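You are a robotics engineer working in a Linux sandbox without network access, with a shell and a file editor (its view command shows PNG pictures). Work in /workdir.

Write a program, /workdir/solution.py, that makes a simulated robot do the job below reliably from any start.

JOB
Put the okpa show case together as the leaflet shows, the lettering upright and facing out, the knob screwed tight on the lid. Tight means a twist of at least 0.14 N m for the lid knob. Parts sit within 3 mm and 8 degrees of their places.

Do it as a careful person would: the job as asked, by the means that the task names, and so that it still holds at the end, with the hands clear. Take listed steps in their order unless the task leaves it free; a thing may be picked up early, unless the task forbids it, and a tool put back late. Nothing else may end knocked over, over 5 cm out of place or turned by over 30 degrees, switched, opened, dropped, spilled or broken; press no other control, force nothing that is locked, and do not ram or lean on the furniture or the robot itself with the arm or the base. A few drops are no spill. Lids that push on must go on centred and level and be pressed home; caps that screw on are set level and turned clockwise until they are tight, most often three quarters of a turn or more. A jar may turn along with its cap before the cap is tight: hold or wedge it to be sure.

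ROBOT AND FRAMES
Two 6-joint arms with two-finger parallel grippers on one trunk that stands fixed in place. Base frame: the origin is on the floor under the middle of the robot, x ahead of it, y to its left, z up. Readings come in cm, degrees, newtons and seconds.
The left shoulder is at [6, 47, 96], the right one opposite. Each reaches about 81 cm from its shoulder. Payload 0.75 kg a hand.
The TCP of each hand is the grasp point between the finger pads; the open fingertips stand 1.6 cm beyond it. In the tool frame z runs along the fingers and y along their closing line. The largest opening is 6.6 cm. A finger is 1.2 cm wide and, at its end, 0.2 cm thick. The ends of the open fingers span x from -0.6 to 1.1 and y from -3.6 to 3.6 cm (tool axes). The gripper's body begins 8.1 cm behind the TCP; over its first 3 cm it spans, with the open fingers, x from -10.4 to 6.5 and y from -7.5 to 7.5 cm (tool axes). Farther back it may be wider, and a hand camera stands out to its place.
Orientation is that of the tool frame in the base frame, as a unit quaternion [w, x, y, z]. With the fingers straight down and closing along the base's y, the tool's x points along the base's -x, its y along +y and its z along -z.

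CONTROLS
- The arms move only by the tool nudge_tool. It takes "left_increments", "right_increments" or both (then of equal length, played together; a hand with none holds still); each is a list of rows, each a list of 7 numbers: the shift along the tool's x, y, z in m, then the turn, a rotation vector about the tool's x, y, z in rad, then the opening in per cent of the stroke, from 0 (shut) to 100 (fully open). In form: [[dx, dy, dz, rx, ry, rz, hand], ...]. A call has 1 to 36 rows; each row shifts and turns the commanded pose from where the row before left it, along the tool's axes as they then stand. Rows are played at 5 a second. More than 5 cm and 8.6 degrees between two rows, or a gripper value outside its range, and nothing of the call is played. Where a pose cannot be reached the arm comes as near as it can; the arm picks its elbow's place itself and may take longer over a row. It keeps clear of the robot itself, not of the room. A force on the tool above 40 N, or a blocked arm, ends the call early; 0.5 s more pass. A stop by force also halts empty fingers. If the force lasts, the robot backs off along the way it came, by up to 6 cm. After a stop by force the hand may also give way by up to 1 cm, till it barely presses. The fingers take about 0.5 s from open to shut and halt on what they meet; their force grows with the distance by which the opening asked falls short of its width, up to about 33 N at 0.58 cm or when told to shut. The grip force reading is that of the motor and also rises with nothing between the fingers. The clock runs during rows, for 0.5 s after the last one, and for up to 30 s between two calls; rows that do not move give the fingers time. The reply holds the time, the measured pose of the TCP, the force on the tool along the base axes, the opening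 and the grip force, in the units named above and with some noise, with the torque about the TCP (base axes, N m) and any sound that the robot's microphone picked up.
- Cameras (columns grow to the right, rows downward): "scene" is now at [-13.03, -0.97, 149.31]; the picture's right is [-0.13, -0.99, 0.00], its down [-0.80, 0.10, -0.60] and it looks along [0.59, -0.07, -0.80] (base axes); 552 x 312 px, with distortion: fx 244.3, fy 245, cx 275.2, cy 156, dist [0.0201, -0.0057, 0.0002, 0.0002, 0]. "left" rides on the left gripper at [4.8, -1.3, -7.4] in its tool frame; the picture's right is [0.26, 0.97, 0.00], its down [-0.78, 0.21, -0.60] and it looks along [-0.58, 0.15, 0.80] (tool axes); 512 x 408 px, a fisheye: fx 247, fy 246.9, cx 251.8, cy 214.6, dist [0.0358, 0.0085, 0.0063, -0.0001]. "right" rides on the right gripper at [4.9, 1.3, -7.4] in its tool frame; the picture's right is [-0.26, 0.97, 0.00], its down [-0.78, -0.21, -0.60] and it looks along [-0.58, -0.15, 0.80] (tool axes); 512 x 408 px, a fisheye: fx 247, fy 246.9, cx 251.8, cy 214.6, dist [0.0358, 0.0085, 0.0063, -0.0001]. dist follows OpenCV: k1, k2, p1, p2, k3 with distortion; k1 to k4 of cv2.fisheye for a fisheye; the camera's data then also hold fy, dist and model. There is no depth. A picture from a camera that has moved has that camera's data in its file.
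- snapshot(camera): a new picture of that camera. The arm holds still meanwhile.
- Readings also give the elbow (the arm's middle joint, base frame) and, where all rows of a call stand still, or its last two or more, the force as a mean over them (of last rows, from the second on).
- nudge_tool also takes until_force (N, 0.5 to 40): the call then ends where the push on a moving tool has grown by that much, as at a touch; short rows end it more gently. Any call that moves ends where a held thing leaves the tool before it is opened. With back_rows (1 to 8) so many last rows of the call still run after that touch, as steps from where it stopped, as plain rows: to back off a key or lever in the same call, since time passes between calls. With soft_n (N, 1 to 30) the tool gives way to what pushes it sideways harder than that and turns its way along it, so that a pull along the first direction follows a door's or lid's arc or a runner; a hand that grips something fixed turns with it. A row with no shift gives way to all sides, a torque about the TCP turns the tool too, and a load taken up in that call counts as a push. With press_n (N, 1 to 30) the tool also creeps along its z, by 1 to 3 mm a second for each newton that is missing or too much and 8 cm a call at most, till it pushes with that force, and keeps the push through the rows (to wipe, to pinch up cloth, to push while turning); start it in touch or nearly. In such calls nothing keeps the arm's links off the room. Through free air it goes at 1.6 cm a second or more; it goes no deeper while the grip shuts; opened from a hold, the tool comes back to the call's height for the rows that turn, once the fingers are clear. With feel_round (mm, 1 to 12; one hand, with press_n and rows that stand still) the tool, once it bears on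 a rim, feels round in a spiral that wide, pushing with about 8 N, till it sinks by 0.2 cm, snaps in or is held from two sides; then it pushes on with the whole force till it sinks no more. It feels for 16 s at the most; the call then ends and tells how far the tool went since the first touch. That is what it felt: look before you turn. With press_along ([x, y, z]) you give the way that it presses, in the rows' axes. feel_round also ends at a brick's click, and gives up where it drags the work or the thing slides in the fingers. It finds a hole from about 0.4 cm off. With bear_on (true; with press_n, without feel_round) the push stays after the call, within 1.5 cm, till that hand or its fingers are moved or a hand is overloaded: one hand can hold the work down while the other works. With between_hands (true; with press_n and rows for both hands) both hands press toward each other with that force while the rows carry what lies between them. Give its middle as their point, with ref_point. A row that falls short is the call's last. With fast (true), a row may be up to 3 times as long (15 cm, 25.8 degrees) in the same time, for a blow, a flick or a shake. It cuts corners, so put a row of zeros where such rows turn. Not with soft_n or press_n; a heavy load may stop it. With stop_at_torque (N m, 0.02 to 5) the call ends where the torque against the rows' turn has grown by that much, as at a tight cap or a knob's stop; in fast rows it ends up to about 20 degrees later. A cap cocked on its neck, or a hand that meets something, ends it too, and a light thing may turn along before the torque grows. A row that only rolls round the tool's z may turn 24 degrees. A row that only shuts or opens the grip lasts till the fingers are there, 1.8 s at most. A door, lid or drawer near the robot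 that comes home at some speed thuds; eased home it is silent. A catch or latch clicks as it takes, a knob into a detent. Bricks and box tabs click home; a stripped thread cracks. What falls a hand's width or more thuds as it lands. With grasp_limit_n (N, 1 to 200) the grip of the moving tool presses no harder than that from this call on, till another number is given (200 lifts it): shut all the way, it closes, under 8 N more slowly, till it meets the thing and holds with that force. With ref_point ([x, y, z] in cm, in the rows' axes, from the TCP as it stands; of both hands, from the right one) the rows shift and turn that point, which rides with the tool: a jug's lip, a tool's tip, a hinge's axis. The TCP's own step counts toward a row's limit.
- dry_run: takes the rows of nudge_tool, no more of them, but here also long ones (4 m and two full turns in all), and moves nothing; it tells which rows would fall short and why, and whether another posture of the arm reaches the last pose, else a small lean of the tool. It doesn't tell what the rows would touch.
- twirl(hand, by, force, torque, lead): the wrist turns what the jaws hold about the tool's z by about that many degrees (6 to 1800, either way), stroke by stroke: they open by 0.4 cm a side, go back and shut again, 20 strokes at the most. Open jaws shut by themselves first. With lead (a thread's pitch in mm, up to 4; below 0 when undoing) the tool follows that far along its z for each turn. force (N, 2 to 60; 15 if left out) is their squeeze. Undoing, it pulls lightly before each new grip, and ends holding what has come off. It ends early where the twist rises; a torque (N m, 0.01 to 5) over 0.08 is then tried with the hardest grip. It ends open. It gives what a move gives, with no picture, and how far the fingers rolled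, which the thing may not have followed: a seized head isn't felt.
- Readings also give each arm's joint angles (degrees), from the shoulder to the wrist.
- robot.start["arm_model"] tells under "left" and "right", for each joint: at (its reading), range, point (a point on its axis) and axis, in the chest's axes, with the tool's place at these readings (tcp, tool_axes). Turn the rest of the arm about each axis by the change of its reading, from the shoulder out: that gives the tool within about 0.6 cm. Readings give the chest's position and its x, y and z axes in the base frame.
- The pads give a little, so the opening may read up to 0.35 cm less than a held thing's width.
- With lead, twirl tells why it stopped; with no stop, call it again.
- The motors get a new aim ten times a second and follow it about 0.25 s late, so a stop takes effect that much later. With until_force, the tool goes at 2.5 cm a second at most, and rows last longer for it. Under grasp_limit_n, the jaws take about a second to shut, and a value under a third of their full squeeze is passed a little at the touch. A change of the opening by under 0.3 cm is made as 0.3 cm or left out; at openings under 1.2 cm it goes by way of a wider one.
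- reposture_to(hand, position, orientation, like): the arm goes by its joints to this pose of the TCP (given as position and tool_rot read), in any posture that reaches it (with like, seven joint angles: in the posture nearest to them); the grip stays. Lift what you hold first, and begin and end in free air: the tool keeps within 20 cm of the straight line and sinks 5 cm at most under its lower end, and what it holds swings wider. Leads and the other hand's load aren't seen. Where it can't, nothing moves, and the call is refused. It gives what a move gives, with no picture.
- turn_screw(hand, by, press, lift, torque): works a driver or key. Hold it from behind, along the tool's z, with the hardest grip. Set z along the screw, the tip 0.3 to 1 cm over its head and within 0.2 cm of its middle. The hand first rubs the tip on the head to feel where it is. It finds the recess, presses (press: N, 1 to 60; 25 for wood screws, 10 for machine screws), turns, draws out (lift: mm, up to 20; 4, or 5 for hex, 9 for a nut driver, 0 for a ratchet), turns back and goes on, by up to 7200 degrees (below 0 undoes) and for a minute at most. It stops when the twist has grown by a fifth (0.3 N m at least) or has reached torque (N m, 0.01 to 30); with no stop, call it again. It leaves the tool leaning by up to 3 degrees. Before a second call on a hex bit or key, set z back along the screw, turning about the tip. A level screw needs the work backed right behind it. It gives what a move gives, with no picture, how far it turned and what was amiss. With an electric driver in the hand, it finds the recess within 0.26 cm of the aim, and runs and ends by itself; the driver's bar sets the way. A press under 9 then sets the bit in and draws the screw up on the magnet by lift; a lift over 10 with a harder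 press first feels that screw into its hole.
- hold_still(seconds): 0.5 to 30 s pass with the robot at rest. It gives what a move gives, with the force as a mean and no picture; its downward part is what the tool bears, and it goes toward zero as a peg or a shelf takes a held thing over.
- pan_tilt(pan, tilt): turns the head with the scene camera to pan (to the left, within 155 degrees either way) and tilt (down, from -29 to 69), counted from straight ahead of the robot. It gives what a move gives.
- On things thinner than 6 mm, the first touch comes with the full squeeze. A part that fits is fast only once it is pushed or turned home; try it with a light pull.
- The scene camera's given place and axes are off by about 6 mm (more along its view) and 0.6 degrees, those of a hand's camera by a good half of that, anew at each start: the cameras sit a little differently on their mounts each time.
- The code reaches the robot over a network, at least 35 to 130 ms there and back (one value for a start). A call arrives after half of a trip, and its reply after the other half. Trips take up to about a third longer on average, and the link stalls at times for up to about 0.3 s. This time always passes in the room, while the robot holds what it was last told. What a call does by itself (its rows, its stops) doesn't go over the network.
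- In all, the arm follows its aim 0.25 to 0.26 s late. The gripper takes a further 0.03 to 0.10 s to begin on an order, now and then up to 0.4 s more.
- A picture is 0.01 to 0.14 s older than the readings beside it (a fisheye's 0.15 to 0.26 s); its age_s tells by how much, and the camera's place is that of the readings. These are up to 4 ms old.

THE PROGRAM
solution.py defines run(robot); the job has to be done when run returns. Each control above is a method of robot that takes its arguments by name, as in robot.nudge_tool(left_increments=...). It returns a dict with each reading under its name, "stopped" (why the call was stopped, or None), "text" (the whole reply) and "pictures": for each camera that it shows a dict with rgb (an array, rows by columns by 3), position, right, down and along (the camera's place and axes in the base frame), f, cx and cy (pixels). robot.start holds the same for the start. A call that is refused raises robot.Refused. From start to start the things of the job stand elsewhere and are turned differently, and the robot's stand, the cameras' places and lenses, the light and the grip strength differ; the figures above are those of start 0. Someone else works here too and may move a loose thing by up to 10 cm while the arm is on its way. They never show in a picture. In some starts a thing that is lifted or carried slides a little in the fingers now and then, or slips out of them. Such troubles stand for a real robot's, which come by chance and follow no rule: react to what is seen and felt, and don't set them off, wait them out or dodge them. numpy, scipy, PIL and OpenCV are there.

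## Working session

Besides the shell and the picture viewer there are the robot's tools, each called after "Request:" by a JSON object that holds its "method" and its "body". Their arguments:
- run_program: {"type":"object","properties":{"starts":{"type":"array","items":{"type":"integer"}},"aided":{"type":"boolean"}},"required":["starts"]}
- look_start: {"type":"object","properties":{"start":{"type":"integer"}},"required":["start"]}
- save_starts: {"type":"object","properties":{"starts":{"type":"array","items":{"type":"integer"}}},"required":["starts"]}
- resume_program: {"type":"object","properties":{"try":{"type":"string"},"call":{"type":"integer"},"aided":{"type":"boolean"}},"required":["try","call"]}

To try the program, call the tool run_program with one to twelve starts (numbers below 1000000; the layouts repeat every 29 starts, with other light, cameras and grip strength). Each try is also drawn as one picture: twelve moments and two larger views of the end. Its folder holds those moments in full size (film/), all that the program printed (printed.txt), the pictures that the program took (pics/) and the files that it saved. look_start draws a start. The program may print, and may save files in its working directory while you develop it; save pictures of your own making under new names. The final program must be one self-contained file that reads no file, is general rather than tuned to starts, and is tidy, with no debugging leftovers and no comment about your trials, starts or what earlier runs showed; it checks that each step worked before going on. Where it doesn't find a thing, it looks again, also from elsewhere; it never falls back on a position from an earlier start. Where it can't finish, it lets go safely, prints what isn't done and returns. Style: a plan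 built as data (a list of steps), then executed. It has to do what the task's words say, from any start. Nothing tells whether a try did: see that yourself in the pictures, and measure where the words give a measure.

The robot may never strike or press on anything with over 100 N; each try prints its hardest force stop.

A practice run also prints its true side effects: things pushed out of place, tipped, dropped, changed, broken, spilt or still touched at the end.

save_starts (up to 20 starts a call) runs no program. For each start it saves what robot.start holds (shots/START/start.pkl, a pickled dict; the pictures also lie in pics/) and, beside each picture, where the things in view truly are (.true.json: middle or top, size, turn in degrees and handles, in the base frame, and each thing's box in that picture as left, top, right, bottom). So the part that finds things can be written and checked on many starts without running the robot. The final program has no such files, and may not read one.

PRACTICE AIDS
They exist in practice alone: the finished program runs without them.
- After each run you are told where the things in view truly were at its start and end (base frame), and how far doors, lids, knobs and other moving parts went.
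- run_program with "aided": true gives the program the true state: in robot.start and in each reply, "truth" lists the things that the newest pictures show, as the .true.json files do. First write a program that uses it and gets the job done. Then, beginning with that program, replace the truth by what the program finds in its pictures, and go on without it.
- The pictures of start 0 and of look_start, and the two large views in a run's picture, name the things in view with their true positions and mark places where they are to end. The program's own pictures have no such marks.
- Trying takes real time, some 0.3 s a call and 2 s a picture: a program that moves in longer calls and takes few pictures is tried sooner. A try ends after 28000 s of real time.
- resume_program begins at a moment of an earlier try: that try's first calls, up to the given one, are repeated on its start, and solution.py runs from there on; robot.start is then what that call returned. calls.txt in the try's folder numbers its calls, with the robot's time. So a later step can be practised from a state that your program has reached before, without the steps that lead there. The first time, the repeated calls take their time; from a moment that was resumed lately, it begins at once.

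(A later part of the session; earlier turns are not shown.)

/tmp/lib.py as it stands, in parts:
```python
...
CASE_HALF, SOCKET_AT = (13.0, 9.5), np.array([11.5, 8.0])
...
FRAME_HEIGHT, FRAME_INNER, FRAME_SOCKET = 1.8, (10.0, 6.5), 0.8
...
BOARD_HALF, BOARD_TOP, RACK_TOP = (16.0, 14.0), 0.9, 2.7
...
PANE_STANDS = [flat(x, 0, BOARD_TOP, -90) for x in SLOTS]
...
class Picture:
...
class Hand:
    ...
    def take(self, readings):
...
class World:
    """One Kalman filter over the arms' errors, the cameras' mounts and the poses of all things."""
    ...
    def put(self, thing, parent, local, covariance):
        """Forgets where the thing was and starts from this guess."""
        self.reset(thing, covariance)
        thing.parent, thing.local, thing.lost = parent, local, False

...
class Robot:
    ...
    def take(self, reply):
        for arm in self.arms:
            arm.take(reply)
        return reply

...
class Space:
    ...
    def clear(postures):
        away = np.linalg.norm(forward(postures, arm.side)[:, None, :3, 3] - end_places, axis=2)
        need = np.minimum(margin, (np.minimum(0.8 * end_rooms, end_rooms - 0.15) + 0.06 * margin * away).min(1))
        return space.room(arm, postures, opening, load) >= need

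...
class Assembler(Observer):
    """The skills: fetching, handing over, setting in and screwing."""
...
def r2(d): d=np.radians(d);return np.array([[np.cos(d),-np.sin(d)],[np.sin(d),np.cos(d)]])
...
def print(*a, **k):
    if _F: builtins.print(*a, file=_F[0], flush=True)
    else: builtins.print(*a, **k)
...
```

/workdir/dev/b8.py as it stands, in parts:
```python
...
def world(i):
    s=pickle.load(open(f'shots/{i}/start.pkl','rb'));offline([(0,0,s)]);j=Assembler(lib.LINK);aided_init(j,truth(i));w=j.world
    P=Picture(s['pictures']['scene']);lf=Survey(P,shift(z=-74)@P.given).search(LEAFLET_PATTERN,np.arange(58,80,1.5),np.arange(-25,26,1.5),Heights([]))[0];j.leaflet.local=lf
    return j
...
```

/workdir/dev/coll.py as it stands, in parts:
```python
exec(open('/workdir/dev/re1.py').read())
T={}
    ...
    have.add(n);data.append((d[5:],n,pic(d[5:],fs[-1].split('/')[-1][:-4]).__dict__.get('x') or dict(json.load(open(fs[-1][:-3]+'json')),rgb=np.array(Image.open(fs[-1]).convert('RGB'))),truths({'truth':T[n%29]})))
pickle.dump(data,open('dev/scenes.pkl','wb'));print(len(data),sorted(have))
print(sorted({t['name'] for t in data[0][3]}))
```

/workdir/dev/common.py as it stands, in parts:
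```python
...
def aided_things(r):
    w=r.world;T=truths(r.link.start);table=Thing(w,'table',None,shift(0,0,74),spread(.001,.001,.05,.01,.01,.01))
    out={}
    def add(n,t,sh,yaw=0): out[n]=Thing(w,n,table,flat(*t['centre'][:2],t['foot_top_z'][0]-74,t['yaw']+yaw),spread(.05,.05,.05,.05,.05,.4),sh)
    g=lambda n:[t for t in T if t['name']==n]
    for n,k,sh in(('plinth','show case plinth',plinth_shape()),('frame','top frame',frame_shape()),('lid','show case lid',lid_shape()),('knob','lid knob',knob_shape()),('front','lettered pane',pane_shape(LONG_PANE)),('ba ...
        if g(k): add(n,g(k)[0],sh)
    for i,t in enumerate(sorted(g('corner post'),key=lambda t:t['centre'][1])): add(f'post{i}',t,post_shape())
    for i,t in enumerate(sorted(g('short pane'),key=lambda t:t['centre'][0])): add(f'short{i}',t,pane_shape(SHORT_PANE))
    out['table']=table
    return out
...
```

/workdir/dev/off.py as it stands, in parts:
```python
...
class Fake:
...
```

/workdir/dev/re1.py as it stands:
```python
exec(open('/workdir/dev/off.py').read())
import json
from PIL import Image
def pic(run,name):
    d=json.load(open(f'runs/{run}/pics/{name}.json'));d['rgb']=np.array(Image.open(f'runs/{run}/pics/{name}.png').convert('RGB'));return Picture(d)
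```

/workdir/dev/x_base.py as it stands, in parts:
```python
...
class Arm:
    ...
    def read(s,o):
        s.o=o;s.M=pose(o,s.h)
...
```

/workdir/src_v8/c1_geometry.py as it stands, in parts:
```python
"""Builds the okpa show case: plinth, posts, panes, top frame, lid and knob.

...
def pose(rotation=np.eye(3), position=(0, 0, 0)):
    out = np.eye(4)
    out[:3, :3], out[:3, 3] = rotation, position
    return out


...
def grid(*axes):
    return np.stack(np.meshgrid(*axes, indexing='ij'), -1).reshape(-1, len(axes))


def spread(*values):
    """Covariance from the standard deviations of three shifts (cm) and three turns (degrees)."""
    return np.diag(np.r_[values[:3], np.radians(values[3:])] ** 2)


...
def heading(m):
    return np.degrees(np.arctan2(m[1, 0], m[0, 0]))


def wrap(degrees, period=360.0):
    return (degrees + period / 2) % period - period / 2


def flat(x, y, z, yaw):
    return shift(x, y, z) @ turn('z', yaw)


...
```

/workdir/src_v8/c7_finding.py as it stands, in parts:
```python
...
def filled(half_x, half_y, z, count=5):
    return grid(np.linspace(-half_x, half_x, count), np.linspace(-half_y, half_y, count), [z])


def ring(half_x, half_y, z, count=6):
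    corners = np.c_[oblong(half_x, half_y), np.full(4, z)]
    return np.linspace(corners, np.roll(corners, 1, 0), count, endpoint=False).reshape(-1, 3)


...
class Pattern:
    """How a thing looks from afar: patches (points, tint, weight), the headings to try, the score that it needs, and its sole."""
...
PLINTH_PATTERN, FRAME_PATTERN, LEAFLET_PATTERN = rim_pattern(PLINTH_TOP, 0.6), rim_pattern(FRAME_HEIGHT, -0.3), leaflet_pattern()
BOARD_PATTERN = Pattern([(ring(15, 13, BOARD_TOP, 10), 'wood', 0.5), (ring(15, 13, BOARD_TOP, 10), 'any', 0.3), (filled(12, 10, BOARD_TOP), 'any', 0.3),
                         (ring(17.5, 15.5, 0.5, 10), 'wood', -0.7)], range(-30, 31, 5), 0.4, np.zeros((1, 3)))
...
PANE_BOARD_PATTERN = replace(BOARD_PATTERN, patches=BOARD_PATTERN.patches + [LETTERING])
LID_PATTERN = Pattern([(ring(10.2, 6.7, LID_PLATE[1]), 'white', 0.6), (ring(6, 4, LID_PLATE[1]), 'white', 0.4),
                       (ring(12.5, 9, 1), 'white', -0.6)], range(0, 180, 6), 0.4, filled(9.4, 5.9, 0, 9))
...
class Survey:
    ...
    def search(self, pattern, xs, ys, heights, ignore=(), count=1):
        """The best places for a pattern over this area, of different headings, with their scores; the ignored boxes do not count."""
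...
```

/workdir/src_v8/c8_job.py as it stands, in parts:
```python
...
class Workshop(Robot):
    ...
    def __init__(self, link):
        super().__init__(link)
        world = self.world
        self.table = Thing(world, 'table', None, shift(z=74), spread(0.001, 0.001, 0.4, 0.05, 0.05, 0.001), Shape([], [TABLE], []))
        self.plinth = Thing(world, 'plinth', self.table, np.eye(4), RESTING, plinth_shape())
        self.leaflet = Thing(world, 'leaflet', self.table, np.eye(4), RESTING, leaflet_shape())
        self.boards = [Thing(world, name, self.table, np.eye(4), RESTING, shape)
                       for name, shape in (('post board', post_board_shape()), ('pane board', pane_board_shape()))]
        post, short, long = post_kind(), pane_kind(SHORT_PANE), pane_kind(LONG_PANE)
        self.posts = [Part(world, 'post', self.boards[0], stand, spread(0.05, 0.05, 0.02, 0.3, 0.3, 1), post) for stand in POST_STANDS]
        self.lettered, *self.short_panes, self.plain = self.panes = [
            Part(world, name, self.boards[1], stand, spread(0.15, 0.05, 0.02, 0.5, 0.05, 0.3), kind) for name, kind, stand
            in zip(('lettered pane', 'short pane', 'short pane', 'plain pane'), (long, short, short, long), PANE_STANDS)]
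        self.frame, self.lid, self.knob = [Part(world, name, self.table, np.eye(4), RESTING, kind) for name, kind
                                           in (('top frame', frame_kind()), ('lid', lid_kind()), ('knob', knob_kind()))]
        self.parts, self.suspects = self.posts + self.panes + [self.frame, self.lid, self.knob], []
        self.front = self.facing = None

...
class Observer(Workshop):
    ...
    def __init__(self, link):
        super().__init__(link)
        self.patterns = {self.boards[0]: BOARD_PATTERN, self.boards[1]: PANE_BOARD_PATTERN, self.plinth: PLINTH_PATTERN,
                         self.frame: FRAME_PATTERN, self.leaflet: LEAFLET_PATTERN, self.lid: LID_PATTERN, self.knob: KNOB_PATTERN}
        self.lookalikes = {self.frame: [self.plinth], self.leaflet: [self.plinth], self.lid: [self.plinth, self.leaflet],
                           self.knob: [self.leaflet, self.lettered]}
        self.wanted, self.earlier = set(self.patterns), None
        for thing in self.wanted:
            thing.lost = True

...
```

```bash
cd /workdir && export OMP_NUM_THREADS=1 && python3 - <<'EOF'
import re
s=open('src/c7_finding.py').read()
a=s.index('BOARD_PATTERN = Pattern(');b=s.index('LID_PATTERN = Pattern(')
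s=s[:a]+'''BOARD_PATCHES = [(ring(15, 13, BOARD_TOP, 10), 'wood', 0.5), (ring(15, 13, BOARD_TOP, 10), 'any', 0.3),
                 (filled(12, 10, BOARD_TOP), 'any', 0.3), (filled(1.5, 11, BOARD_TOP) + 7.5 * X, 'wood', 0.3),
                 (ring(17.5, 15.5, 0.5, 10), 'wood', -0.7), (ring(17.5, 15.5, 0.5, 10), 'any', -0.3)]
FRAME_ON_BOARD = ring(*SOCKET_AT[::-1], BOARD_TOP + FRAME_HEIGHT) - 5.5 * X, 'blue', 0.4
LETTERING = grid([PANE_STANDS[0][0, 3]], np.linspace(-8, 8, 17), [8.4, 9.9]), 'red', 0.5
POST_BOARD_PATTERN, PANE_BOARD_PATTERN = (Pattern(BOARD_PATCHES + [load], range(-30, 31, 5), 0.5, np.zeros((1, 3)))
                                          for load in (FRAME_ON_BOARD, LETTERING))
'''+s[b:]
open('src/c7_finding.py','w').write(s)
s=open('src/c8_job.py').read()
s=s.replace('{self.boards[0]: BOARD_PATTERN,','{self.boards[0]: POST_BOARD_PATTERN,')
open('src/c8_job.py','w').write(s)
EOF
grep -n "^X\|X, Y, Z" src/c1_geometry.py; cat > /tmp/d.py <<'EOF'
exec(open('/workdir/dev/re1.py').read())
S=pickle.load(open('dev/scenes.pkl','rb'))
log=pickle.load(open('runs/037_start105/log.pkl','rb'))['log']
lib.LINK=Fake(log[0][2]);lib.VERBOSE=0;World.jumped=lambda *a:None
seen={}
World.seen=lambda s,p,c,t,r:seen.__setitem__(t.name,(r.share if r else 0,bool(r and r.good)))
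def truth(T):
    g=lambda n:[t for t in T if t['name']==n]
    ps=sorted(g('corner post'),key=lambda t:t['centre'][1]);ya=ps[0]['yaw']
    L=np.mean([p['centre'][:2] for p in ps],0)-r2(ya)@[12.55,1.5]
    p=g('lettered pane')[0];yb=p['yaw']+90;R=np.array(p['centre'][:2])-r2(yb)@[3.6,0]
    return flat(*L,0,ya),flat(*R,0,yb),g
k=int(sys.argv[1]);out=[]
for r,s,p,T in S[k::2]:
    L,R,g=truth(T);seen.clear()
    j=Assembler(lib.LINK);p=Picture(p)
    for a in j.arms: a.take(log[2][2])
    j.world.put(j.scene_camera,None,p.given,spread(0.6, 0.6, 0.9, 0.6, 0.6, 0.6));j.snapshot=lambda arm=None:(p,j.scene_camera)
    j.search(None);row={}
    for x,B in zip((*j.boards,j.plinth,j.frame,j.lid,j.knob),(L,R,*[flat(*g(n)[0]['centre'][:2],0,g(n)[0]['yaw']) if g(n) else None for n in('show case plinth','top frame','show case lid','lid knob')])):
        row[x.name]=(np.linalg.norm(x.pose[:2,3]-B[:2,3]) if x.present and B is not None else -1,abs(wrap(heading(x.pose)-heading(B),180)) if B is not None and x is not j.knob else 0,*seen.get(x.name,(-1,False)))
    row['leaflet']=(*(j.leaflet.pose[:2,3]-(L[:2,3]+R[:2,3])/2),heading(j.leaflet.pose),j.leaflet.present)
    out.append((r,row))
pickle.dump(out,open(f'/tmp/d{k}.pkl','wb'))
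EOF
(python3 /tmp/d.py 0 & python3 /tmp/d.py 1; wait); cat > /tmp/e.py <<'EOF'
import pickle,numpy as np
o=pickle.load(open('/tmp/d0.pkl','rb'))+pickle.load(open('/tmp/d1.pkl','rb'))
np.set_printoptions(precision=2,suppress=True,linewidth=200)
for n in o[0][1]:
    A=np.array([r[n] for _,r in o],float);print(n,'min',A.min(0),'max',A.max(0),'good',A[:,3].mean().round(2),[(r[4:],np.round(v[n][:3],2).tolist()) for r,v in o if n not in('knob',) and not v[n][3]][:8])
EOF
python3 /tmp/e.py
```

```text
20:X, Y, Z = np.eye(3)
  locate post board [(array([47.8, 33.8,  0. ,  0. ,  0. , -2. ]), '1.31')]
  locate pane board [(array([ 46.3, -24.3,   0. ,   0. ,   0. ,   5.9]), '1.19')]
  locate plinth [(array([44. ,  7.6,  0. ,  0. ,  0. ,  0. ]), '1.59')]
  locate top frame [(array([41.3, 34.5,  0.9,  0. ,  0. , 87.9]), '1.00')]
  locate leaflet [(array([67.7, 10.8,  0. ,  0. ,  0. , -2.4]), '0.87')]
  locate lid [(array([ 37.2, -26.5,   0.9,   0. ,   0. ,  79.5]), '0.90')]
  locate knob [(array([55. , 29.3,  0.9,  0. ,  0. ,  0. ]), '0.97')]
  locate post board [(array([45.8, 30.8,  0. ,  0. ,  0. ,  4.5]), '1.34')]
  locate pane board [(array([ 43.5, -29.7,   0. ,   0. ,   0. ,  -7.9]), '1.34')]
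  locate plinth [(array([45.5,  1.1,  0. ,  0. ,  0. ,  3.6]), '1.60')]
  locate top frame [(array([39. , 30.6,  0.9,  0. ,  0. , 93.9]), '1.00')]
  locate leaflet [(array([67.5, -1.3,  0. ,  0. ,  0. ,  2.9]), '0.95')]
  locate lid [(array([ 35.8, -28.7,   0.9,   0. ,   0. ,  79.2]), '0.96')]
  locate knob [(array([54.1, 24.7,  0.9,  0. ,  0. ,  0. ]), '0.99')]
  locate post board [(array([48.4, 26.1,  0. ,  0. ,  0. , -0.3]), '1.25')]
  locate pane board [(array([ 47.5, -42. ,   0. ,   0. ,   0. ,   9.4]), '1.24')]
  locate plinth [(array([ 44.8,  -9. ,   0. ,   0. ,   0. , 164.1]), '1.60')]
  locate top frame [(array([43. , 25.8,  0.9,  0. ,  0. , 90. ]), '1.00')]
  locate leaflet [(array([ 71.2, -14.2,   0. ,   0. ,   0. ,   8. ]), '0.96')]
  locate lid [(array([ 42. , -43.5,   0.9,   0. ,   0. , 100.5]), '0.96')]
  locate knob [(array([56.7, 26.9,  0.9,  0. ,  0. ,  0. ]), '0.94')]
  locate post board [(array([46.5, 30.5,  0. ,  0. ,  0. ,  3. ]), '1.35')]
  locate pane board [(array([ 46.8, -30.5,   0. ,   0. ,   0. ,   1.5]), '1.27')]
  locate plinth [(array([44.2,  1. ,  0. ,  0. ,  0. , 22.5]), '1.60')]
  locate top frame [(array([39.8, 30.5,  0.9,  0. ,  0. , 92.4]), '1.00')]
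  locate leaflet [(array([67.8,  7.8,  0. ,  0. ,  0. , -5. ]), '0.91')]
  locate lid [(array([ 37.8, -26.5,   0.9,   0. ,   0. ,  99.6]), '0.84')]
  locate knob [(array([40.3, 30.7,  0.9,  0. ,  0. ,  0. ]), '1.00')]
  locate post board [(array([48.3, 22.7,  0. ,  0. ,  0. , -0.6]), '1.25')]
  locate pane board [(array([ 47.5, -36.9,   0. ,   0. ,   0. , -11.3]), '1.05')]
  locate plinth [(array([49.2, -5.5,  0. ,  0. ,  0. ,  3. ]), '1.59')]
  locate top frame [(array([41.7, 22.8,  0.9,  0. ,  0. , 90. ]), '1.00')]
  locate leaflet [(array([ 69.1, -13.9,   0. ,   0. ,   0. ,   2.7]), '0.95')]
  locate lid [(array([ 38.8, -36.5,   0.9,   0. ,   0. ,  79.2]), '0.90')]
  locate knob [(array([55.2, 13. ,  0.9,  0. ,  0. ,  0. ]), '0.98')]
  locate post board [(array([44.2, 34.7,  0. ,  0. ,  0. ,  2.6]), '1.41')]
  locate pane board [(array([ 42.5, -25.2,   0. ,   0. ,   0. ,   0.6]), '1.39')]
  locate plinth [(array([41. ,  2.8,  0. ,  0. ,  0. , 15.6]), '1.60')]
  locate top frame [(array([37.1, 34.8,  0.9,  0. ,  0. , 92.7]), '1.00')]
  locate leaflet [(array([67.5, 16.3,  0. ,  0. ,  0. , -3.5]), '0.91')]
  locate lid [(array([ 34.8, -24.5,   0.9,   0. ,   0. ,  90. ]), '0.98')]
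  locate knob [(array([56.7, 22.5,  0.9,  0. ,  0. ,  0. ]), '0.98')]
  locate post board [(array([47.8, 33.8,  0. ,  0. ,  0. , -2. ]), '1.31')]
  locate pane board [(array([ 46.3, -24.3,   0. ,   0. ,   0. ,   5.9]), '1.19')]
  locate plinth [(array([44. ,  7.6,  0. ,  0. ,  0. ,  0. ]), '1.59')]
  locate top frame [(array([41.3, 34.5,  0.9,  0. ,  0. , 87.9]), '1.00')]
  locate leaflet [(array([67.7, 10.8,  0. ,  0. ,  0. , -2.4]), '0.87')]
  locate lid [(array([ 37.2, -26.5,   0.9,   0. ,   0. ,  79.5]), '0.90')]
  locate knob [(array([55. , 29.3,  0.9,  0. ,  0. ,  0. ]), '0.97')]
  locate post board [(array([47.8, 34.3,  0. ,  0. ,  0. ,  5. ]), '1.38')]
  locate pane board [(array([ 47.5, -27.5,   0. ,   0. ,   0. ,   0.6]), '1.30')]
  locate plinth [(array([47.8,  3.3,  0. ,  0. ,  0. , 90.3]), '1.59')]
  locate top frame [(array([40.8, 34.4,  0.9,  0. ,  0. , 93.9]), '1.00')]
  locate leaflet [(array([69.3,  5. ,  0. ,  0. ,  0. ,  0. ]), '0.97')]
  locate lid [(array([ 39.5, -26.5,   0.9,   0. ,   0. ,  90.9]), '0.96')]
  locate knob [(array([41.6, 34.2,  0.9,  0. ,  0. ,  0. ]), '1.00')]
  locate post board [(array([44. , 40. ,  0. ,  0. ,  0. , -0.1]), '1.33')]
  locate pane board [(array([ 43. , -19.5,   0. ,   0. ,   0. ,   2.9]), '1.35')]
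  locate plinth [(array([ 47.2,   8.8,   0. ,   0. ,   0. , 174.6]), '1.58')]
  locate top frame [(array([37. , 40.3,  0.9,  0. ,  0. , 88.5]), '1.00')]
  locate leaflet [(array([64.8, 23.2,  0. ,  0. ,  0. , -2.7]), '0.91')]
  locate lid [(array([ 35.7, -19.8,   0.9,   0. ,   0. ,  91.2]), '1.00')]
  locate knob [(array([51.5, 50.3,  0.9,  0. ,  0. ,  0. ]), '0.98')]
  locate post board [(array([49.2, 29.8,  0. ,  0. ,  0. ,  7.6]), '1.40')]
  locate pane board [(array([ 47. , -31.5,   0. ,   0. ,   0. ,   0.9]), '1.22')]
  locate plinth [(array([52. ,  2.2,  0. ,  0. ,  0. , -3. ]), '1.60')]
  locate top frame [(array([42.3, 29.3,  0.9,  0. ,  0. , 97.8]), '1.00')]
  locate leaflet [(array([71.8, -0.2,  0. ,  0. ,  0. , -9.4]), '0.96')]
  locate lid [(array([ 40. , -33. ,   0.9,   0. ,   0. ,  94.5]), '0.72')]
  locate knob [(array([43.2, 28.9,  0.9,  0. ,  0. ,  0. ]), '1.00')]
  locate post board [(array([46.5, 29.8,  0. ,  0. ,  0. ,  1.5]), '1.31')]
  locate pane board [(array([ 48.7, -30.2,   0. ,   0. ,   0. ,  -0.5]), '1.12')]
  locate plinth [(array([ 45. ,  -0.5,   0. ,   0. ,   0. , 165.6]), '1.59')]
  locate top frame [(array([39.6, 30.1,  0.9,  0. ,  0. , 90.6]), '1.00')]
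  locate leaflet [(array([ 71.2,  -2.3,   0. ,   0. ,   0. , -12. ]), '0.93')]
  locate lid [(array([ 39.3, -35. ,   0.9,   0. ,   0. ,  98.1]), '0.85')]
  locate knob [(array([40.5, 29.5,  0.9,  0. ,  0. ,  0. ]), '1.00')]
  locate post board [(array([44.7, 18.9,  0. ,  0. ,  0. ,  5.3]), '1.27')]
  locate pane board [(array([ 43. , -37.8,   0. ,   0. ,   0. ,  -3.5]), '1.22')]
  locate plinth [(array([ 46.7, -10. ,   0. ,   0. ,   0. ,   4.5]), '1.60')]
  locate top frame [(array([38. , 18.7,  0.9,  0. ,  0. , 96. ]), '1.00')]
  locate leaflet [(array([ 68.2, -15.7,   0. ,   0. ,   0. ,   0.9]), '0.97')]
  locate lid [(array([ 35.5, -37. ,   0.9,   0. ,   0. ,  87. ]), '0.98')]
  locate knob [(array([51.2, 32.7,  0.9,  0. ,  0. ,  0. ]), '1.00')]
  locate post board [(array([42.5, 36.2,  0. ,  0. ,  0. ,  0.9]), '1.46')]
  locate pane board [(array([ 43.5, -29. ,   0. ,   0. ,   0. ,  -5. ]), '1.36')]
  locate plinth [(array([48. ,  5.9,  0. ,  0. ,  0. , 82.5]), '1.59')]
  locate top frame [(array([35.8, 36.3,  0.9,  0. ,  0. , 90.6]), '1.00')]
  locate leaflet [(array([67.2, 12.1,  0. ,  0. ,  0. ,  2. ]), '0.95')]
  locate lid [(array([ 36. , -27.5,   0.9,   0. ,   0. ,  84.9]), '0.94')]
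  locate knob [(array([36.5, 36.5,  0.9,  0. ,  0. ,  0. ]), '1.00')]
  locate post board [(array([50.2, 31.5,  0. ,  0. ,  0. , -3.6]), '1.31')]
  locate pane board [(array([ 48.8, -30.7,   0. ,   0. ,   0. ,   6.8]), '1.27')]
  locate plinth [(array([53.3,  1.2,  0. ,  0. ,  0. , 87.6]), '1.59')]
  locate top frame [(array([43.5, 32. ,  0.9,  0. ,  0. , 86.4]), '1.00')]
  locate leaflet [(array([ 73.7,   2.7,   0. ,   0. ,   0. , -12.1]), '0.97')]
  locate lid [(array([ 41. , -31. ,   0.9,   0. ,   0. ,  95.4]), '0.90')]
  locate knob [(array([58.2, 19.7,  0.9,  0. ,  0. ,  0. ]), '0.95')]
  locate post board [(array([49. , 30.8,  0. ,  0. ,  0. ,  0.9]), '1.33')]
  locate pane board [(array([ 49.5, -34.3,   0. ,   0. ,   0. ,   7.9]), '1.28')]
  locate plinth [(array([ 51.8,  -0.8,   0. ,   0. ,   0. , 158.1]), '1.54')]
  locate top frame [(array([42.1, 30. ,  0.9,  0. ,  0. , 91.5]), '1.00')]
  locate leaflet [(array([ 73.4, -10.2,   0. ,   0. ,   0. ,  10.3]), '0.96')]
  locate lid [(array([ 40.8, -35.5,   0.9,   0. ,   0. ,  96. ]), '0.91')]
  locate knob [(array([43. , 29.8,  0.9,  0. ,  0. ,  0. ]), '0.99')]
  locate post board [(array([41.8, 31.5,  0. ,  0. ,  0. ,  5. ]), '1.45')]
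  locate pane board [(array([ 41.2, -28.6,   0. ,   0. ,   0. ,  -8.3]), '1.41')]
  locate plinth [(array([42.7,  1.8,  0. ,  0. ,  0. ,  4.5]), '1.60')]
  locate top frame [(array([36. , 31.3,  0.9,  0. ,  0. , 93.9]), '1.00')]  locate post board [(array([48.3, 23.2,  0. ,  0. ,  0. , -1.5]), '1.26')]
  locate pane board [(array([ 47.2, -36.7,   0. ,   0. ,   0. , -11.3]), '1.05')]
  locate plinth [(array([49.2, -5.5,  0. ,  0. ,  0. ,  3.6]), '1.59')]
  locate top frame [(array([41.7, 22.8,  0.9,  0. ,  0. , 89.4]), '1.00')]
  locate leaflet [(array([ 69. , -14.4,   0. ,   0. ,   0. ,   1.5]), '0.95')]
  locate lid [(array([ 38.7, -36.3,   0.9,   0. ,   0. ,  79.2]), '0.91')]
  locate knob [(array([55.3, 13.2,  0.9,  0. ,  0. ,  0. ]), '0.98')]
  locate post board [(array([47. , 30.7,  0. ,  0. ,  0. , -2. ]), '1.47')]
  locate pane board [(array([ 43.5, -32.8,   0. ,   0. ,   0. ,   3.8]), '1.43')]
  locate plinth [(array([49. , -2.5,  0. ,  0. ,  0. , 93. ]), '1.60')]
  locate top frame [(array([39.9, 31.1,  0.9,  0. ,  0. , 87.3]), '1.00')]
  locate leaflet [(array([67.3,  8.2,  0. ,  0. ,  0. ,  8.5]), '0.87')]
  locate lid [(array([ 35.7, -33. ,   0.9,   0. ,   0. ,  94.2]), '0.92')]
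  locate knob [(array([40.8, 31.2,  0.9,  0. ,  0. ,  0. ]), '1.00')]
  locate post board [(array([45.5, 25.8,  0. ,  0. ,  0. ,  3.6]), '1.34')]
  locate pane board [(array([ 44.2, -34.3,   0. ,   0. ,   0. ,   3.9]), '1.23')]
  locate plinth [(array([45.7, -7.7,  0. ,  0. ,  0. ,  2.7]), '1.58')]
  locate top frame [(array([39. , 24.6,  0.9,  0. ,  0. , 93.3]), '1.00')]
  locate leaflet [(array([ 67.8, -11. ,   0. ,   0. ,   0. ,  -5. ]), '0.94')]
  locate lid [(array([ 38.2, -40.8,   0.9,   0. ,   0. ,  92.7]), '0.93')]
  locate knob [(array([39.7, 24.1,  0.9,  0. ,  0. ,  0. ]), '1.00')]
  locate post board [(array([49. , 29. ,  0. ,  0. ,  0. ,  3.9]), '1.33')]
  locate pane board [(array([ 48.3, -31.5,   0. ,   0. ,   0. ,  -1.5]), '1.22')]
  locate plinth [(array([51. , -1.4,  0. ,  0. ,  0. , 17.7]), '1.59')]
  locate top frame [(array([42.1, 27.6,  0.9,  0. ,  0. , 94.5]), '1.00')]
  locate leaflet [(array([68.8,  9.8,  0. ,  0. ,  0. ,  3.6]), '0.86')]
  locate lid [(array([ 39. , -36.2,   0.9,   0. ,   0. ,  79.5]), '0.94')]
  locate knob [(array([43. , 27.3,  0.9,  0. ,  0. ,  0. ]), '0.99')]
  locate post board [(array([49.7, 32.5,  0. ,  0. ,  0. , -3. ]), '1.41')]
  locate pane board [(array([ 46.7, -31. ,   0. ,   0. ,   0. ,  -5.1]), '1.40')]
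  locate plinth [(array([ 45.2,  -1.5,   0. ,   0. ,   0. , 169.2]), '1.60')]
  locate top frame [(array([42.8, 33. ,  0.9,  0. ,  0. , 86.4]), '1.00')]
  locate leaflet [(array([72.3,  2.4,  0. ,  0. ,  0. , -8.8]), '0.97')]
  locate lid [(array([ 39.9, -28.7,   0.9,   0. ,   0. ,  79.2]), '1.00')]
  locate knob [(array([55.7, 19.8,  0.9,  0. ,  0. ,  0. ]), '0.98')]
  locate post board [(array([51.5, 36.8,  0. ,  0. ,  0. , -1.4]), '1.36')]
  locate pane board [(array([ 48. , -29.2,   0. ,   0. ,   0. ,   5. ]), '1.26')]
  locate plinth [(array([47.8,  3.7,  0. ,  0. ,  0. , 18.9]), '1.60')]
  locate top frame [(array([44.3, 37.1,  0.9,  0. ,  0. , 87.6]), '1.00')]
  locate leaflet [(array([69.8,  0.8,  0. ,  0. ,  0. , -2.3]), '0.96')]
  locate lid [(array([ 40.7, -29. ,   0.9,   0. ,   0. ,  96.6]), '0.84')]
  locate knob [(array([61.5 , 22.5 ,  0.85,  0.  ,  0.  ,  0.  ]), '0.99')]
  locate post board [(array([43. , 25.5,  0. ,  0. ,  0. , -2.1]), '1.42')]
  locate pane board [(array([ 40.8, -38.8,   0. ,   0. ,   0. ,  -2. ]), '1.33')]
  locate plinth [(array([ 39.2,  -7. ,   0. ,   0. ,   0. , 163.2]), '1.60')]
  locate top frame [(array([36. , 26. ,  0.9,  0. ,  0. , 87. ]), '1.00')]
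  locate leaflet [(array([64. , -5.8,  0. ,  0. ,  0. ,  5.9]), '0.97')]
  locate lid [(array([ 33.7, -39.2,   0.9,   0. ,   0. ,  87.6]), '0.97')]
  locate knob [(array([54.3 , 10.8 ,  0.85,  0.  ,  0.  ,  0.  ]), '1.00')]
  locate post board [(array([44.5, 17.8,  0. ,  0. ,  0. ,  1.5]), '1.32')]
  locate pane board [(array([ 43.2, -46.2,   0. ,   0. ,   0. ,  -4.4]), '1.13')]
  locate plinth [(array([ 43.2, -14.2,   0. ,   0. ,   0. ,  82.2]), '1.60')]
  locate top frame [(array([37.8, 18. ,  0.9,  0. ,  0. , 90.9]), '1.00')]
  locate leaflet [(array([65.5, -4.3,  0. ,  0. ,  0. ,  2.9]), '0.92')]
  locate lid [(array([ 35.5, -45.3,   0.9,   0. ,   0. ,  87.9]), '0.92')]
  locate knob [(array([59.8,  4.8,  0.9,  0. ,  0. ,  0. ]), '0.99')]
  locate post board [(array([43. , 32.8,  0. ,  0. ,  0. , -1.5]), '1.34')]
  locate pane board [(array([ 41.8, -28.8,   0. ,   0. ,   0. ,   5.6]), '1.31')]
  locate plinth [(array([41.3,  1.3,  0. ,  0. ,  0. , 10.8]), '1.60')]
  locate top frame [(array([37. , 32.1,  0.9,  0. ,  0. , 91.8]), '1.00')]
  locate leaflet [(array([63. ,  5. ,  0. ,  0. ,  0. , -4.1]), '0.95')]
  locate lid [(array([ 34. , -29.3,   0.9,   0. ,   0. ,  96. ]), '0.89')]
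  locate knob [(array([50.3, 40. ,  0.9,  0. ,  0. ,  0. ]), '0.95')]
  locate post board [(array([48.8, 29. ,  0. ,  0. ,  0. , -4.3]), '1.21')]
  locate pane board [(array([ 47.3, -35.3,   0. ,   0. ,   0. ,  -3.5]), '1.13')]
  locate plinth [(array([50. , -3.3,  0. ,  0. ,  0. ,  0.6]), '1.58')]
  locate top frame [(array([42. , 31.5,  0.9,  0. ,  0. , 75. ]), '1.00')]
  locate leaflet [(array([70.5,  6.8,  0. ,  0. ,  0. , -3.5]), '0.93')]
  locate lid [(array([ 40. , -35. ,   0.9,   0. ,   0. ,  87.6]), '0.86')]
  locate knob [(array([65.8, 14. ,  0. ,  0. ,  0. ,  0. ]), '0.99')]
  locate post board [(array([49.7, 28.7,  0. ,  0. ,  0. ,  0.3]), '1.27')]
  locate pane board [(array([ 47. , -36.3,   0. ,   0. ,   0. ,   3. ]), '1.15')]
  locate plinth [(array([54.7, -4.8,  0. ,  0. ,  0. , 88.5]), '1.59')]
  locate top frame [(array([43. , 27.6,  0.9,  0. ,  0. , 90.9]), '1.00')]
  locate leaflet [(array([ 71.5,  -6.6,   0. ,   0. ,   0. , -10.6]), '0.96')]
  locate lid [(array([ 38.5, -42.7,   0.9,   0. ,   0. ,  77.4]), '0.82')]
  locate knob [(array([43.8, 27.1,  0.9,  0. ,  0. ,  0. ]), '1.00')]
  locate post board [(array([45.3, 41.2,  0. ,  0. ,  0. , -5. ]), '1.28')]
  locate pane board [(array([ 47.3, -24.8,   0. ,   0. ,   0. ,   4.4]), '1.31')]
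  locate plinth [(array([48.,  8.,  0.,  0.,  0., 75.]), '1.58')]
  locate top frame [(array([39.7, 40.7,  0.9,  0. ,  0. , 85.5]), '1.00')]
  locate leaflet [(array([ 68.3,  22.5,   0. ,   0. ,   0. , -11.5]), '0.90')]
  locate lid [(array([ 40.5, -22.2,   0.9,   0. ,   0. ,  86.1]), '1.00')]
  locate knob [(array([40.2, 40.7,  0.9,  0. ,  0. ,  0. ]), '1.00')]
  locate post board [(array([46.2, 34.8,  0. ,  0. ,  0. ,  0.6]), '1.35')]
  locate pane board [(array([ 42.8, -25.6,   0. ,   0. ,   0. ,   0. ]), '1.40')]
  locate plinth [(array([38.7,  4.2,  0. ,  0. ,  0. , 84.9]), '1.60')]
  locate top frame [(array([39.5, 33.8,  0.9,  0. ,  0. , 90.3]), '1.00')]
  locate leaflet [(array([63.3,  3.2,  0. ,  0. ,  0. , -0.6]), '0.96')]
  locate lid [(array([ 35. , -25.8,   0.9,   0. ,   0. ,  89.4]), '1.00')]
< truncated lines 200-586 >
...  0. ,  83.7]), '0.92')]
  locate knob [(array([36. , 35.1,  0.9,  0. ,  0. ,  0. ]), '1.00')]
  locate post board [(array([48. , 37.5,  0. ,  0. ,  0. ,  5. ]), '1.36')]
  locate pane board [(array([ 47.3, -24.5,   0. ,   0. ,   0. ,   0. ]), '1.41')]
  locate plinth [(array([48. ,  5.8,  0. ,  0. ,  0. , 91.5]), '1.60')]
  locate top frame [(array([40.8, 36.4,  0.9,  0. ,  0. , 95.4]), '1.00')]
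  locate leaflet [(array([69.3,  7.4,  0. ,  0. ,  0. ,  0.1]), '0.95')]
  locate lid [(array([ 39.8, -23.8,   0.9,   0. ,   0. ,  90. ]), '0.96')]
  locate knob [(array([42. , 36.2,  0.9,  0. ,  0. ,  0. ]), '0.99')]
  locate post board [(array([42.3, 39.5,  0. ,  0. ,  0. ,  1.5]), '1.42')]
  locate pane board [(array([ 42.8, -20.2,   0. ,   0. ,   0. ,   3.2]), '1.44')]
  locate plinth [(array([ 46.2,   8.5,   0. ,   0. ,   0. , 174.9]), '1.60')]
  locate top frame [(array([35.3, 39.5,  0.9,  0. ,  0. , 90.6]), '1.00')]
  locate leaflet [(array([63.5, 22.7,  0. ,  0. ,  0. , -1.5]), '0.92')]
  locate lid [(array([ 35.3, -20.6,   0.9,   0. ,   0. ,  93. ]), '1.00')]
  locate knob [(array([49.7, 49.6,  0.9,  0. ,  0. ,  0. ]), '1.00')]
  locate post board [(array([49.5, 30.2,  0. ,  0. ,  0. ,  7.9]), '1.36')]
  locate pane board [(array([ 48.2, -31. ,   0. ,   0. ,   0. ,   1.5]), '1.23')]
  locate plinth [(array([52.7,  2.7,  0. ,  0. ,  0. , -1.5]), '1.60')]
  locate top frame [(array([42.5, 29.7,  0.9,  0. ,  0. , 98.1]), '1.00')]
  locate leaflet [(array([72.8,  1.2,  0. ,  0. ,  0. , -8.5]), '0.96')]
  locate lid [(array([ 41.1, -32.3,   0.9,   0. ,   0. ,  95.1]), '0.87')]
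  locate knob [(array([43.5, 29.2,  0.9,  0. ,  0. ,  0. ]), '1.00')]
  locate post board [(array([45. , 29. ,  0. ,  0. ,  0. ,  1.5]), '1.34')]
  locate pane board [(array([ 48. , -30.5,   0. ,   0. ,   0. ,  -0.9]), '1.22')]
  locate plinth [(array([ 44.8,  -1.4,   0. ,   0. ,   0. , 164.7]), '1.60')]
  locate top frame [(array([39.8, 29.3,  0.9,  0. ,  0. , 90.6]), '1.00')]
  locate leaflet [(array([ 70.8,  -3.2,   0. ,   0. ,   0. , -11.5]), '0.93')]
  locate lid [(array([ 38.6, -35.3,   0.9,   0. ,   0. ,  98.1]), '0.82')]
  locate knob [(array([40.3, 28.8,  0.9,  0. ,  0. ,  0. ]), '1.00')]
  locate post board [(array([44. , 18. ,  0. ,  0. ,  0. ,  5.9]), '1.29')]
  locate pane board [(array([ 42.7, -37.5,   0. ,   0. ,   0. ,  -5. ]), '1.32')]
  locate plinth [(array([ 46.7, -10. ,   0. ,   0. ,   0. ,   2.7]), '1.60')]
  locate top frame [(array([38.6, 18.1,  0.9,  0. ,  0. , 94.5]), '1.00')]
  locate leaflet [(array([ 67.8, -15.3,   0. ,   0. ,   0. ,   0. ]), '0.96')]
  locate lid [(array([ 35.2, -36.7,   0.9,   0. ,   0. ,  86.4]), '0.98')]
  locate knob [(array([52. , 32. ,  0.9,  0. ,  0. ,  0. ]), '0.99')]
  locate post board [(array([41. , 21. ,  0. ,  0. ,  0. , -4.4]), '1.45')]
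  locate pane board [(array([ 41.5, -37.2,   0. ,   0. ,   0. ,  -3.5]), '1.33')]
  locate plinth [(array([39.2, -7.5,  0. ,  0. ,  0. , -0.3]), '1.60')]
  locate top frame [(array([35.3, 21.8,  0.9,  0. ,  0. , 83.7]), '1.00')]
  locate leaflet [(array([66. , -2. ,  0. ,  0. ,  0. , 14.4]), '0.91')]
  locate lid [(array([ 34. , -36.5,   0.9,   0. ,   0. ,  88.5]), '0.94')]
  locate knob [(array([35.8, 21.1,  0.9,  0. ,  0. ,  0. ]), '1.00')]
  locate post board [(array([50.3, 29.7,  0. ,  0. ,  0. ,  1.1]), '1.24')]
  locate pane board [(array([ 48.5, -35.5,   0. ,   0. ,   0. ,   3.6]), '1.13')]
  locate plinth [(array([55.8, -3.8,  0. ,  0. ,  0. , 89.7]), '1.60')]
  locate top frame [(array([43.7, 28.6,  0.9,  0. ,  0. , 93.6]), '1.00')]
  locate leaflet [(array([ 73. ,  -5.7,   0. ,   0. ,   0. , -10. ]), '0.96')]
  locate lid [(array([ 39.5, -42.5,   0.9,   0. ,   0. ,  82.5]), '0.74')]
  locate knob [(array([44. , 28.7,  0.9,  0. ,  0. ,  0. ]), '1.00')]
  locate post board [(array([43. , 34.5,  0. ,  0. ,  0. ,  2.9]), '1.38')]
  locate pane board [(array([ 41.8, -24.2,   0. ,   0. ,   0. ,   0.6]), '1.38')]
  locate plinth [(array([37.3,  5. ,  0. ,  0. ,  0. , 86.1]), '1.60')]
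  locate top frame [(array([37.5, 34.3,  0.9,  0. ,  0. , 92.4]), '1.00')]
  locate leaflet [(array([61.5,  4.7,  0. ,  0. ,  0. ,  0.3]), '0.95')]
  locate lid [(array([ 34.3, -24.2,   0.9,   0. ,   0. ,  89.4]), '1.00')]
  locate knob [(array([52. , 32.6,  0.9,  0. ,  0. ,  0. ]), '0.99')]
  locate post board [(array([43.3, 35.5,  0. ,  0. ,  0. ,  0.9]), '1.44')]
  locate pane board [(array([ 43.8, -30. ,   0. ,   0. ,   0. ,  -6.5]), '1.30')]
  locate plinth [(array([48.7,  5. ,  0. ,  0. ,  0. , 81.6]), '1.60')]
  locate top frame [(array([36.5, 35.8,  0.9,  0. ,  0. , 91.5]), '1.00')]
  locate leaflet [(array([68.3, 11.3,  0. ,  0. ,  0. ,  2.7]), '0.94')]
  locate lid [(array([ 36.3, -28.9,   0.9,   0. ,   0. ,  83.4]), '0.93')]
  locate knob [(array([37.1, 35.6,  0.9,  0. ,  0. ,  0. ]), '1.00')]
  locate post board [(array([42.5, 37.7,  0. ,  0. ,  0. ,  0. ]), '1.39')]
  locate pane board [(array([ 43.2, -21.4,   0. ,   0. ,   0. ,   2.1]), '1.32')]
  locate plinth [(array([ 46.8,   7. ,   0. ,   0. ,   0. , 174.6]), '1.59')]
  locate top frame [(array([37.2, 38.2,  0.9,  0. ,  0. , 89.4]), '1.00')]
  locate leaflet [(array([64.3, 20.7,  0. ,  0. ,  0. , -2.1]), '0.90')] lid [(array([ 34.3, -36.1,   0.9,   0. ,   0. ,  83.7]), '0.99')]
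  locate knob [(array([51.8, 33. ,  0.9,  0. ,  0. ,  0. ]), '1.00')]
  locate post board [(array([44. , 35.3,  0. ,  0. ,  0. ,  2.6]), '1.38')]
  locate pane board [(array([ 41.8, -24.6,   0. ,   0. ,   0. ,   0.3]), '1.35')]
  locate plinth [(array([40.3,  3.2,  0. ,  0. ,  0. , 14.1]), '1.60')]
  locate top frame [(array([37.3, 35.3,  0.9,  0. ,  0. , 90.6]), '1.00')]
  locate leaflet [(array([67.2, 16.7,  0. ,  0. ,  0. , -4.7]), '0.90')]
  locate lid [(array([ 34. , -24.5,   0.9,   0. ,   0. ,  87.9]), '0.98')]
  locate knob [(array([56.3, 23. ,  0.9,  0. ,  0. ,  0. ]), '1.00')]
  locate post board [(array([43. , 21.2,  0. ,  0. ,  0. , -5. ]), '1.39')]
  locate pane board [(array([ 42.8, -37. ,   0. ,   0. ,   0. ,  -3.5]), '1.32')]
  locate plinth [(array([40. , -7.3,  0. ,  0. ,  0. , -0.3]), '1.60')]
  locate top frame [(array([36.3, 22.2,  0.9,  0. ,  0. , 83.7]), '1.00')]
  locate leaflet [(array([67.1, -1.1,  0. ,  0. ,  0. , 14.4]), '0.91')]
  locate lid [(array([ 35. , -36. ,   0.9,   0. ,   0. ,  88.5]), '0.98')]
  locate knob [(array([36.8, 22. ,  0.9,  0. ,  0. ,  0. ]), '1.00')]
  locate post board [(array([47. , 28.5,  0. ,  0. ,  0. ,  0. ]), '1.32')]
  locate pane board [(array([ 48.5, -31.5,   0. ,   0. ,   0. ,  -2.6]), '1.14')]
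  locate plinth [(array([ 45.3,  -2. ,   0. ,   0. ,   0. , 164.1]), '1.60')]
  locate top frame [(array([40.3, 28.8,  0.9,  0. ,  0. , 89.4]), '1.00')]
  locate leaflet [(array([ 71.5,  -4.3,   0. ,   0. ,   0. , -12.1]), '0.92')]
  locate lid [(array([ 38.6, -36.5,   0.9,   0. ,   0. ,  97.5]), '0.84')]
  locate knob [(array([41.2, 28.4,  0.9,  0. ,  0. ,  0. ]), '1.00')]
  locate post board [(array([46.7, 29.3,  0. ,  0. ,  0. ,  0.6]), '1.45')]
  locate pane board [(array([ 46.2, -33.2,   0. ,   0. ,   0. ,   6.5]), '1.30')]
  locate plinth [(array([ 49.5,  -0.8,   0. ,   0. ,   0. , 156.3]), '1.60')]
  locate top frame [(array([41.1, 29.5,  0.9,  0. ,  0. , 90. ]), '1.00')]
  locate leaflet [(array([ 70. , -10. ,   0. ,   0. ,   0. ,   9.4]), '0.96')]
  locate lid [(array([ 38.5, -33.8,   0.9,   0. ,   0. ,  95.1]), '0.78')]
  locate knob [(array([41.8, 29.4,  0.9,  0. ,  0. ,  0. ]), '1.00')]
  locate post board [(array([51. , 37. ,  0. ,  0. ,  0. , -2.4]), '1.35')]
  locate pane board [(array([ 48.5, -29. ,   0. ,   0. ,   0. ,   6.5]), '1.32')]
  locate plinth [(array([47.5,  3.8,  0. ,  0. ,  0. , 18.6]), '1.59')]
  locate top frame [(array([44.1, 37.7,  0.9,  0. ,  0. , 87. ]), '1.00')]
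  locate leaflet [(array([69.7,  1. ,  0. ,  0. ,  0. , -2.6]), '0.97')]
  locate lid [(array([ 40.3, -29. ,   0.9,   0. ,   0. ,  96.6]), '0.91')]
  locate knob [(array([61.9 , 22.3 ,  0.85,  0.  ,  0.  ,  0.  ]), '1.00')]
  locate post board [(array([44.2, 20. ,  0. ,  0. ,  0. ,  1.1]), '1.42')]
  locate pane board [(array([ 41.8, -42.6,   0. ,   0. ,   0. ,  -2.9]), '1.26')]
  locate plinth [(array([ 42.1, -11.9,   0. ,   0. ,   0. ,  80.4]), '1.60')]
  locate top frame [(array([37.1, 20.3,  0.9,  0. ,  0. , 89.7]), '1.00')]
  locate leaflet [(array([64.8, -1.8,  0. ,  0. ,  0. ,  0.3]), '0.91')]
  locate lid [(array([ 34.5, -42.3,   0.9,   0. ,   0. ,  86.1]), '0.95')]
  locate knob [(array([59.1,  7.5,  0.9,  0. ,  0. ,  0. ]), '0.98')]
  locate post board [(array([48.2, 27.7,  0. ,  0. ,  0. , -5.5]), '1.27')]
  locate pane board [(array([ 47. , -35.5,   0. ,   0. ,   0. ,  -3.5]), '1.22')]
  locate plinth [(array([49.5, -4. ,  0. ,  0. ,  0. , -0.9]), '1.60')]
  locate top frame [(array([42. , 30.2,  0.9,  0. ,  0. , 76.2]), '1.00')]
  locate leaflet [(array([69.7,  5.2,  0. ,  0. ,  0. , -3.5]), '0.92')]
  locate lid [(array([ 40. , -34.8,   0.9,   0. ,   0. ,  86.7]), '0.94')]
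  locate knob [(array([65.5, 13. ,  0. ,  0. ,  0. ,  0. ]), '1.00')]
  locate post board [(array([50.5, 33.5,  0. ,  0. ,  0. , -2. ]), '1.35')]
  locate pane board [(array([ 49. , -30.5,   0. ,   0. ,   0. ,  -0.6]), '1.31')]
  locate plinth [(array([ 46.7,  -0.5,   0. ,   0. ,   0. , 169.5]), '1.60')]
  locate top frame [(array([43.6, 33.8,  0.9,  0. ,  0. , 87.3]), '1.00')]
  locate leaflet [(array([73.7,  4.2,  0. ,  0. ,  0. , -8.5]), '0.96')]
  locate lid [(array([ 41.5, -27.5,   0.9,   0. ,   0. ,  79.5]), '0.90')]
  locate knob [(array([56.5, 21.5,  0.9,  0. ,  0. ,  0. ]), '0.97')]

  locate lid [(array([ 35.8, -21.5,   0.9,   0. ,   0. ,  91.8]), '1.00')]
  locate knob [(array([51. , 47.5,  0.9,  0. ,  0. ,  0. ]), '0.96')]
  locate post board [(array([48.5, 34. ,  0. ,  0. ,  0. ,  1.1]), '1.38')]
  locate pane board [(array([ 47.7, -28.3,   0. ,   0. ,   0. ,   1.2]), '1.34')]
  locate plinth [(array([45.8,  2.7,  0. ,  0. ,  0. , 22.2]), '1.60')]
  locate top frame [(array([41.6, 32.6,  0.9,  0. ,  0. , 91.8]), '1.00')]
  locate leaflet [(array([70.3,  9.8,  0. ,  0. ,  0. , -5.9]), '0.95')]
  locate lid [(array([ 38.9, -24.8,   0.9,   0. ,   0. ,  98.7]), '0.89')]
  locate knob [(array([42.7, 32.6,  0.9,  0. ,  0. ,  0. ]), '1.00')]
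  locate post board [(array([46. , 34.2,  0. ,  0. ,  0. ,  5. ]), '1.34')]
  locate pane board [(array([ 46.2, -26. ,   0. ,   0. ,   0. ,  -0.6]), '1.30')]
  locate plinth [(array([46.8,  3.8,  0. ,  0. ,  0. , 91.2]), '1.60')]
  locate top frame [(array([40.5, 34. ,  0.9,  0. ,  0. , 95.7]), '1.00')]
  locate leaflet [(array([67.8,  5.2,  0. ,  0. ,  0. ,  0. ]), '0.96')]
  locate lid [(array([ 39.2, -26.2,   0.9,   0. ,   0. ,  90.6]), '0.98')]
  locate knob [(array([41.2, 33.4,  0.9,  0. ,  0. ,  0. ]), '1.00')]
  locate post board [(array([46.5, 29.5,  0. ,  0. ,  0. , 10. ]), '1.24')]
  locate pane board [(array([ 47. , -31.5,   0. ,   0. ,   0. ,   2.4]), '1.09')]
  locate plinth [(array([50.8,  2.3,  0. ,  0. ,  0. , -0.3]), '1.59')]
  locate top frame [(array([41.2, 29.3,  0.9,  0. ,  0. , 98.1]), '1.00')]
  locate leaflet [(array([70.8,  1.2,  0. ,  0. ,  0. , -8.2]), '0.96')]
  locate lid [(array([ 40.2, -33. ,   0.9,   0. ,   0. ,  95.4]), '0.71')]
  locate knob [(array([41.7, 28.8,  0.9,  0. ,  0. ,  0. ]), '1.00')]
  locate post board [(array([45.8, 39.5,  0. ,  0. ,  0. , -3.5]), '1.42')]
  locate pane board [(array([ 48. , -26.5,   0. ,   0. ,   0. ,   5.9]), '1.37')]
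  locate plinth [(array([48.2,  7.2,  0. ,  0. ,  0. , 75.6]), '1.60')]
  locate top frame [(array([39. , 40. ,  0.9,  0. ,  0. , 86.4]), '1.00')]
  locate leaflet [(array([ 69. ,  22.2,   0. ,   0. ,   0. , -10.9]), '0.86')]
  locate lid [(array([ 41. , -23.7,   0.9,   0. ,   0. ,  87. ]), '1.00')]
  locate knob [(array([40. , 39.8,  0.9,  0. ,  0. ,  0. ]), '1.00')]
  locate post board [(array([51.3, 42.2,  0. ,  0. ,  0. , -2.1]), '1.33')]
  locate pane board [(array([ 47.8, -24.7,   0. ,   0. ,   0. ,   7.9]), '1.27')]
  locate plinth [(array([51.2, 10.5,  0. ,  0. ,  0. , 76.5]), '1.58')]
  locate top frame [(array([44.3, 41.3,  0.9,  0. ,  0. , 88.8]), '1.00')]
  locate leaflet [(array([72.6, 15.6,  0. ,  0. ,  0. , -7.9]), '0.96')]
  locate lid [(array([ 40.5, -25.1,   0.9,   0. ,   0. ,  98.1]), '1.00')]
  locate knob [(array([45.2, 41.4,  0.9,  0. ,  0. ,  0. ]), '1.00')]
  locate post board [(array([48.8, 34.5,  0. ,  0. ,  0. , -0.6]), '1.46')]
  locate pane board [(array([ 49. , -24.5,   0. ,   0. ,   0. ,   8.6]), '1.36')]
  locate plinth [(array([45.5,  8.2,  0. ,  0. ,  0. ,  1.2]), '1.60')]
  locate top frame [(array([41.8, 34.8,  0.9,  0. ,  0. , 88.5]), '1.00')]
  locate leaflet [(array([69.3, 11.5,  0. ,  0. ,  0. ,  0.9]), '0.88')]
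  locate lid [(array([ 39.3, -27.3,   0.9,   0. ,   0. ,  78. ]), '0.95')]
  locate knob [(array([56. , 30.2,  0.9,  0. ,  0. ,  0. ]), '0.94')]
  locate post board [(array([50.2, 32.3,  0. ,  0. ,  0. , -3.6]), '1.35')]
  locate pane board [(array([ 48.3, -30. ,   0. ,   0. ,   0. ,   6.2]), '1.26')]
  locate plinth [(array([53. ,  1.8,  0. ,  0. ,  0. , 86.1]), '1.60')]
  locate top frame [(array([43.3, 32.8,  0.9,  0. ,  0. , 85.5]), '1.00')]
  locate leaflet [(array([ 73.6,   3.5,   0. ,   0. ,   0. , -11.8]), '0.95')]
  locate lid [(array([ 40.7, -30.3,   0.9,   0. ,   0. ,  95.4]), '0.76')]
  locate knob [(array([58.2, 20.7,  0.9,  0. ,  0. ,  0. ]), '0.96')]
  locate post board [(array([49.5, 27.3,  0. ,  0. ,  0. ,  3.5]), '1.37')]
  locate pane board [(array([ 47.7, -32. ,   0. ,   0. ,   0. ,   2.4]), '1.19')]
  locate plinth [(array([50.7, -1.7,  0. ,  0. ,  0. , 15.9]), '1.60')]
  locate top frame [(array([42.5, 27.3,  0.9,  0. ,  0. , 92.4]), '1.00')]
  locate leaflet [(array([68.3,  8.6,  0. ,  0. ,  0. ,  3.3]), '0.86')]
  locate lid [(array([ 37.3, -35.3,   0.9,   0. ,   0. ,  79.5]), '0.81')]
  locate knob [(array([43.1, 27.6,  0.9,  0. ,  0. ,  0. ]), '1.00')]
  locate post board [(array([44.7, 25.7,  0. ,  0. ,  0. , -1.2]), '1.31')]
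  locate pane board [(array([ 43.8, -38.5,   0. ,   0. ,   0. ,  -1.5]), '1.23')]
  locate plinth [(array([ 41.7,  -6.7,   0. ,   0. ,   0. , 164.7]), '1.60')]
  locate top frame [(array([38.1, 26.5,  0.9,  0. ,  0. , 87.9]), '1.00')]
  locate leaflet [(array([66.7, -5.3,  0. ,  0. ,  0. ,  8.6]), '0.95')]
  locate lid [(array([ 36.1, -38.3,   0.9,   0. ,   0. ,  91.8]), '1.00')]
  locate knob [(array([56.5 , 10.8 ,  0.85,  0.  ,  0.  ,  0.  ]), '1.00')]
post board min [0.05 0.01 0.62 1.  ] max [1.98 1.59 0.99 1.  ] good 1.0 []
pane board min [0.14 0.   0.63 1.  ] max [2.5  1.39 1.   1.  ] good 1.0 []
plinth min [0.13 0.   0.9  1.  ] max [1.81 1.43 1.   1.  ] good 1.0 []
top frame min [0.09 0.   0.93 1.  ] max [1.65 1.35 1.   1.  ] good 1.0 []
lid min [0.12 0.01 0.97 1.  ] max [2.19 1.52 1.   1.  ] good 1.0 []
knob min [ 0.02  0.   -1.    0.  ] max [ 2.11  0.   -1.    0.  ] good 0.0 []
leaflet min [ 17.3   -9.38 -12.7    1.  ] max [25.6  15.52 15.6   1.  ] good 1.0 []
```

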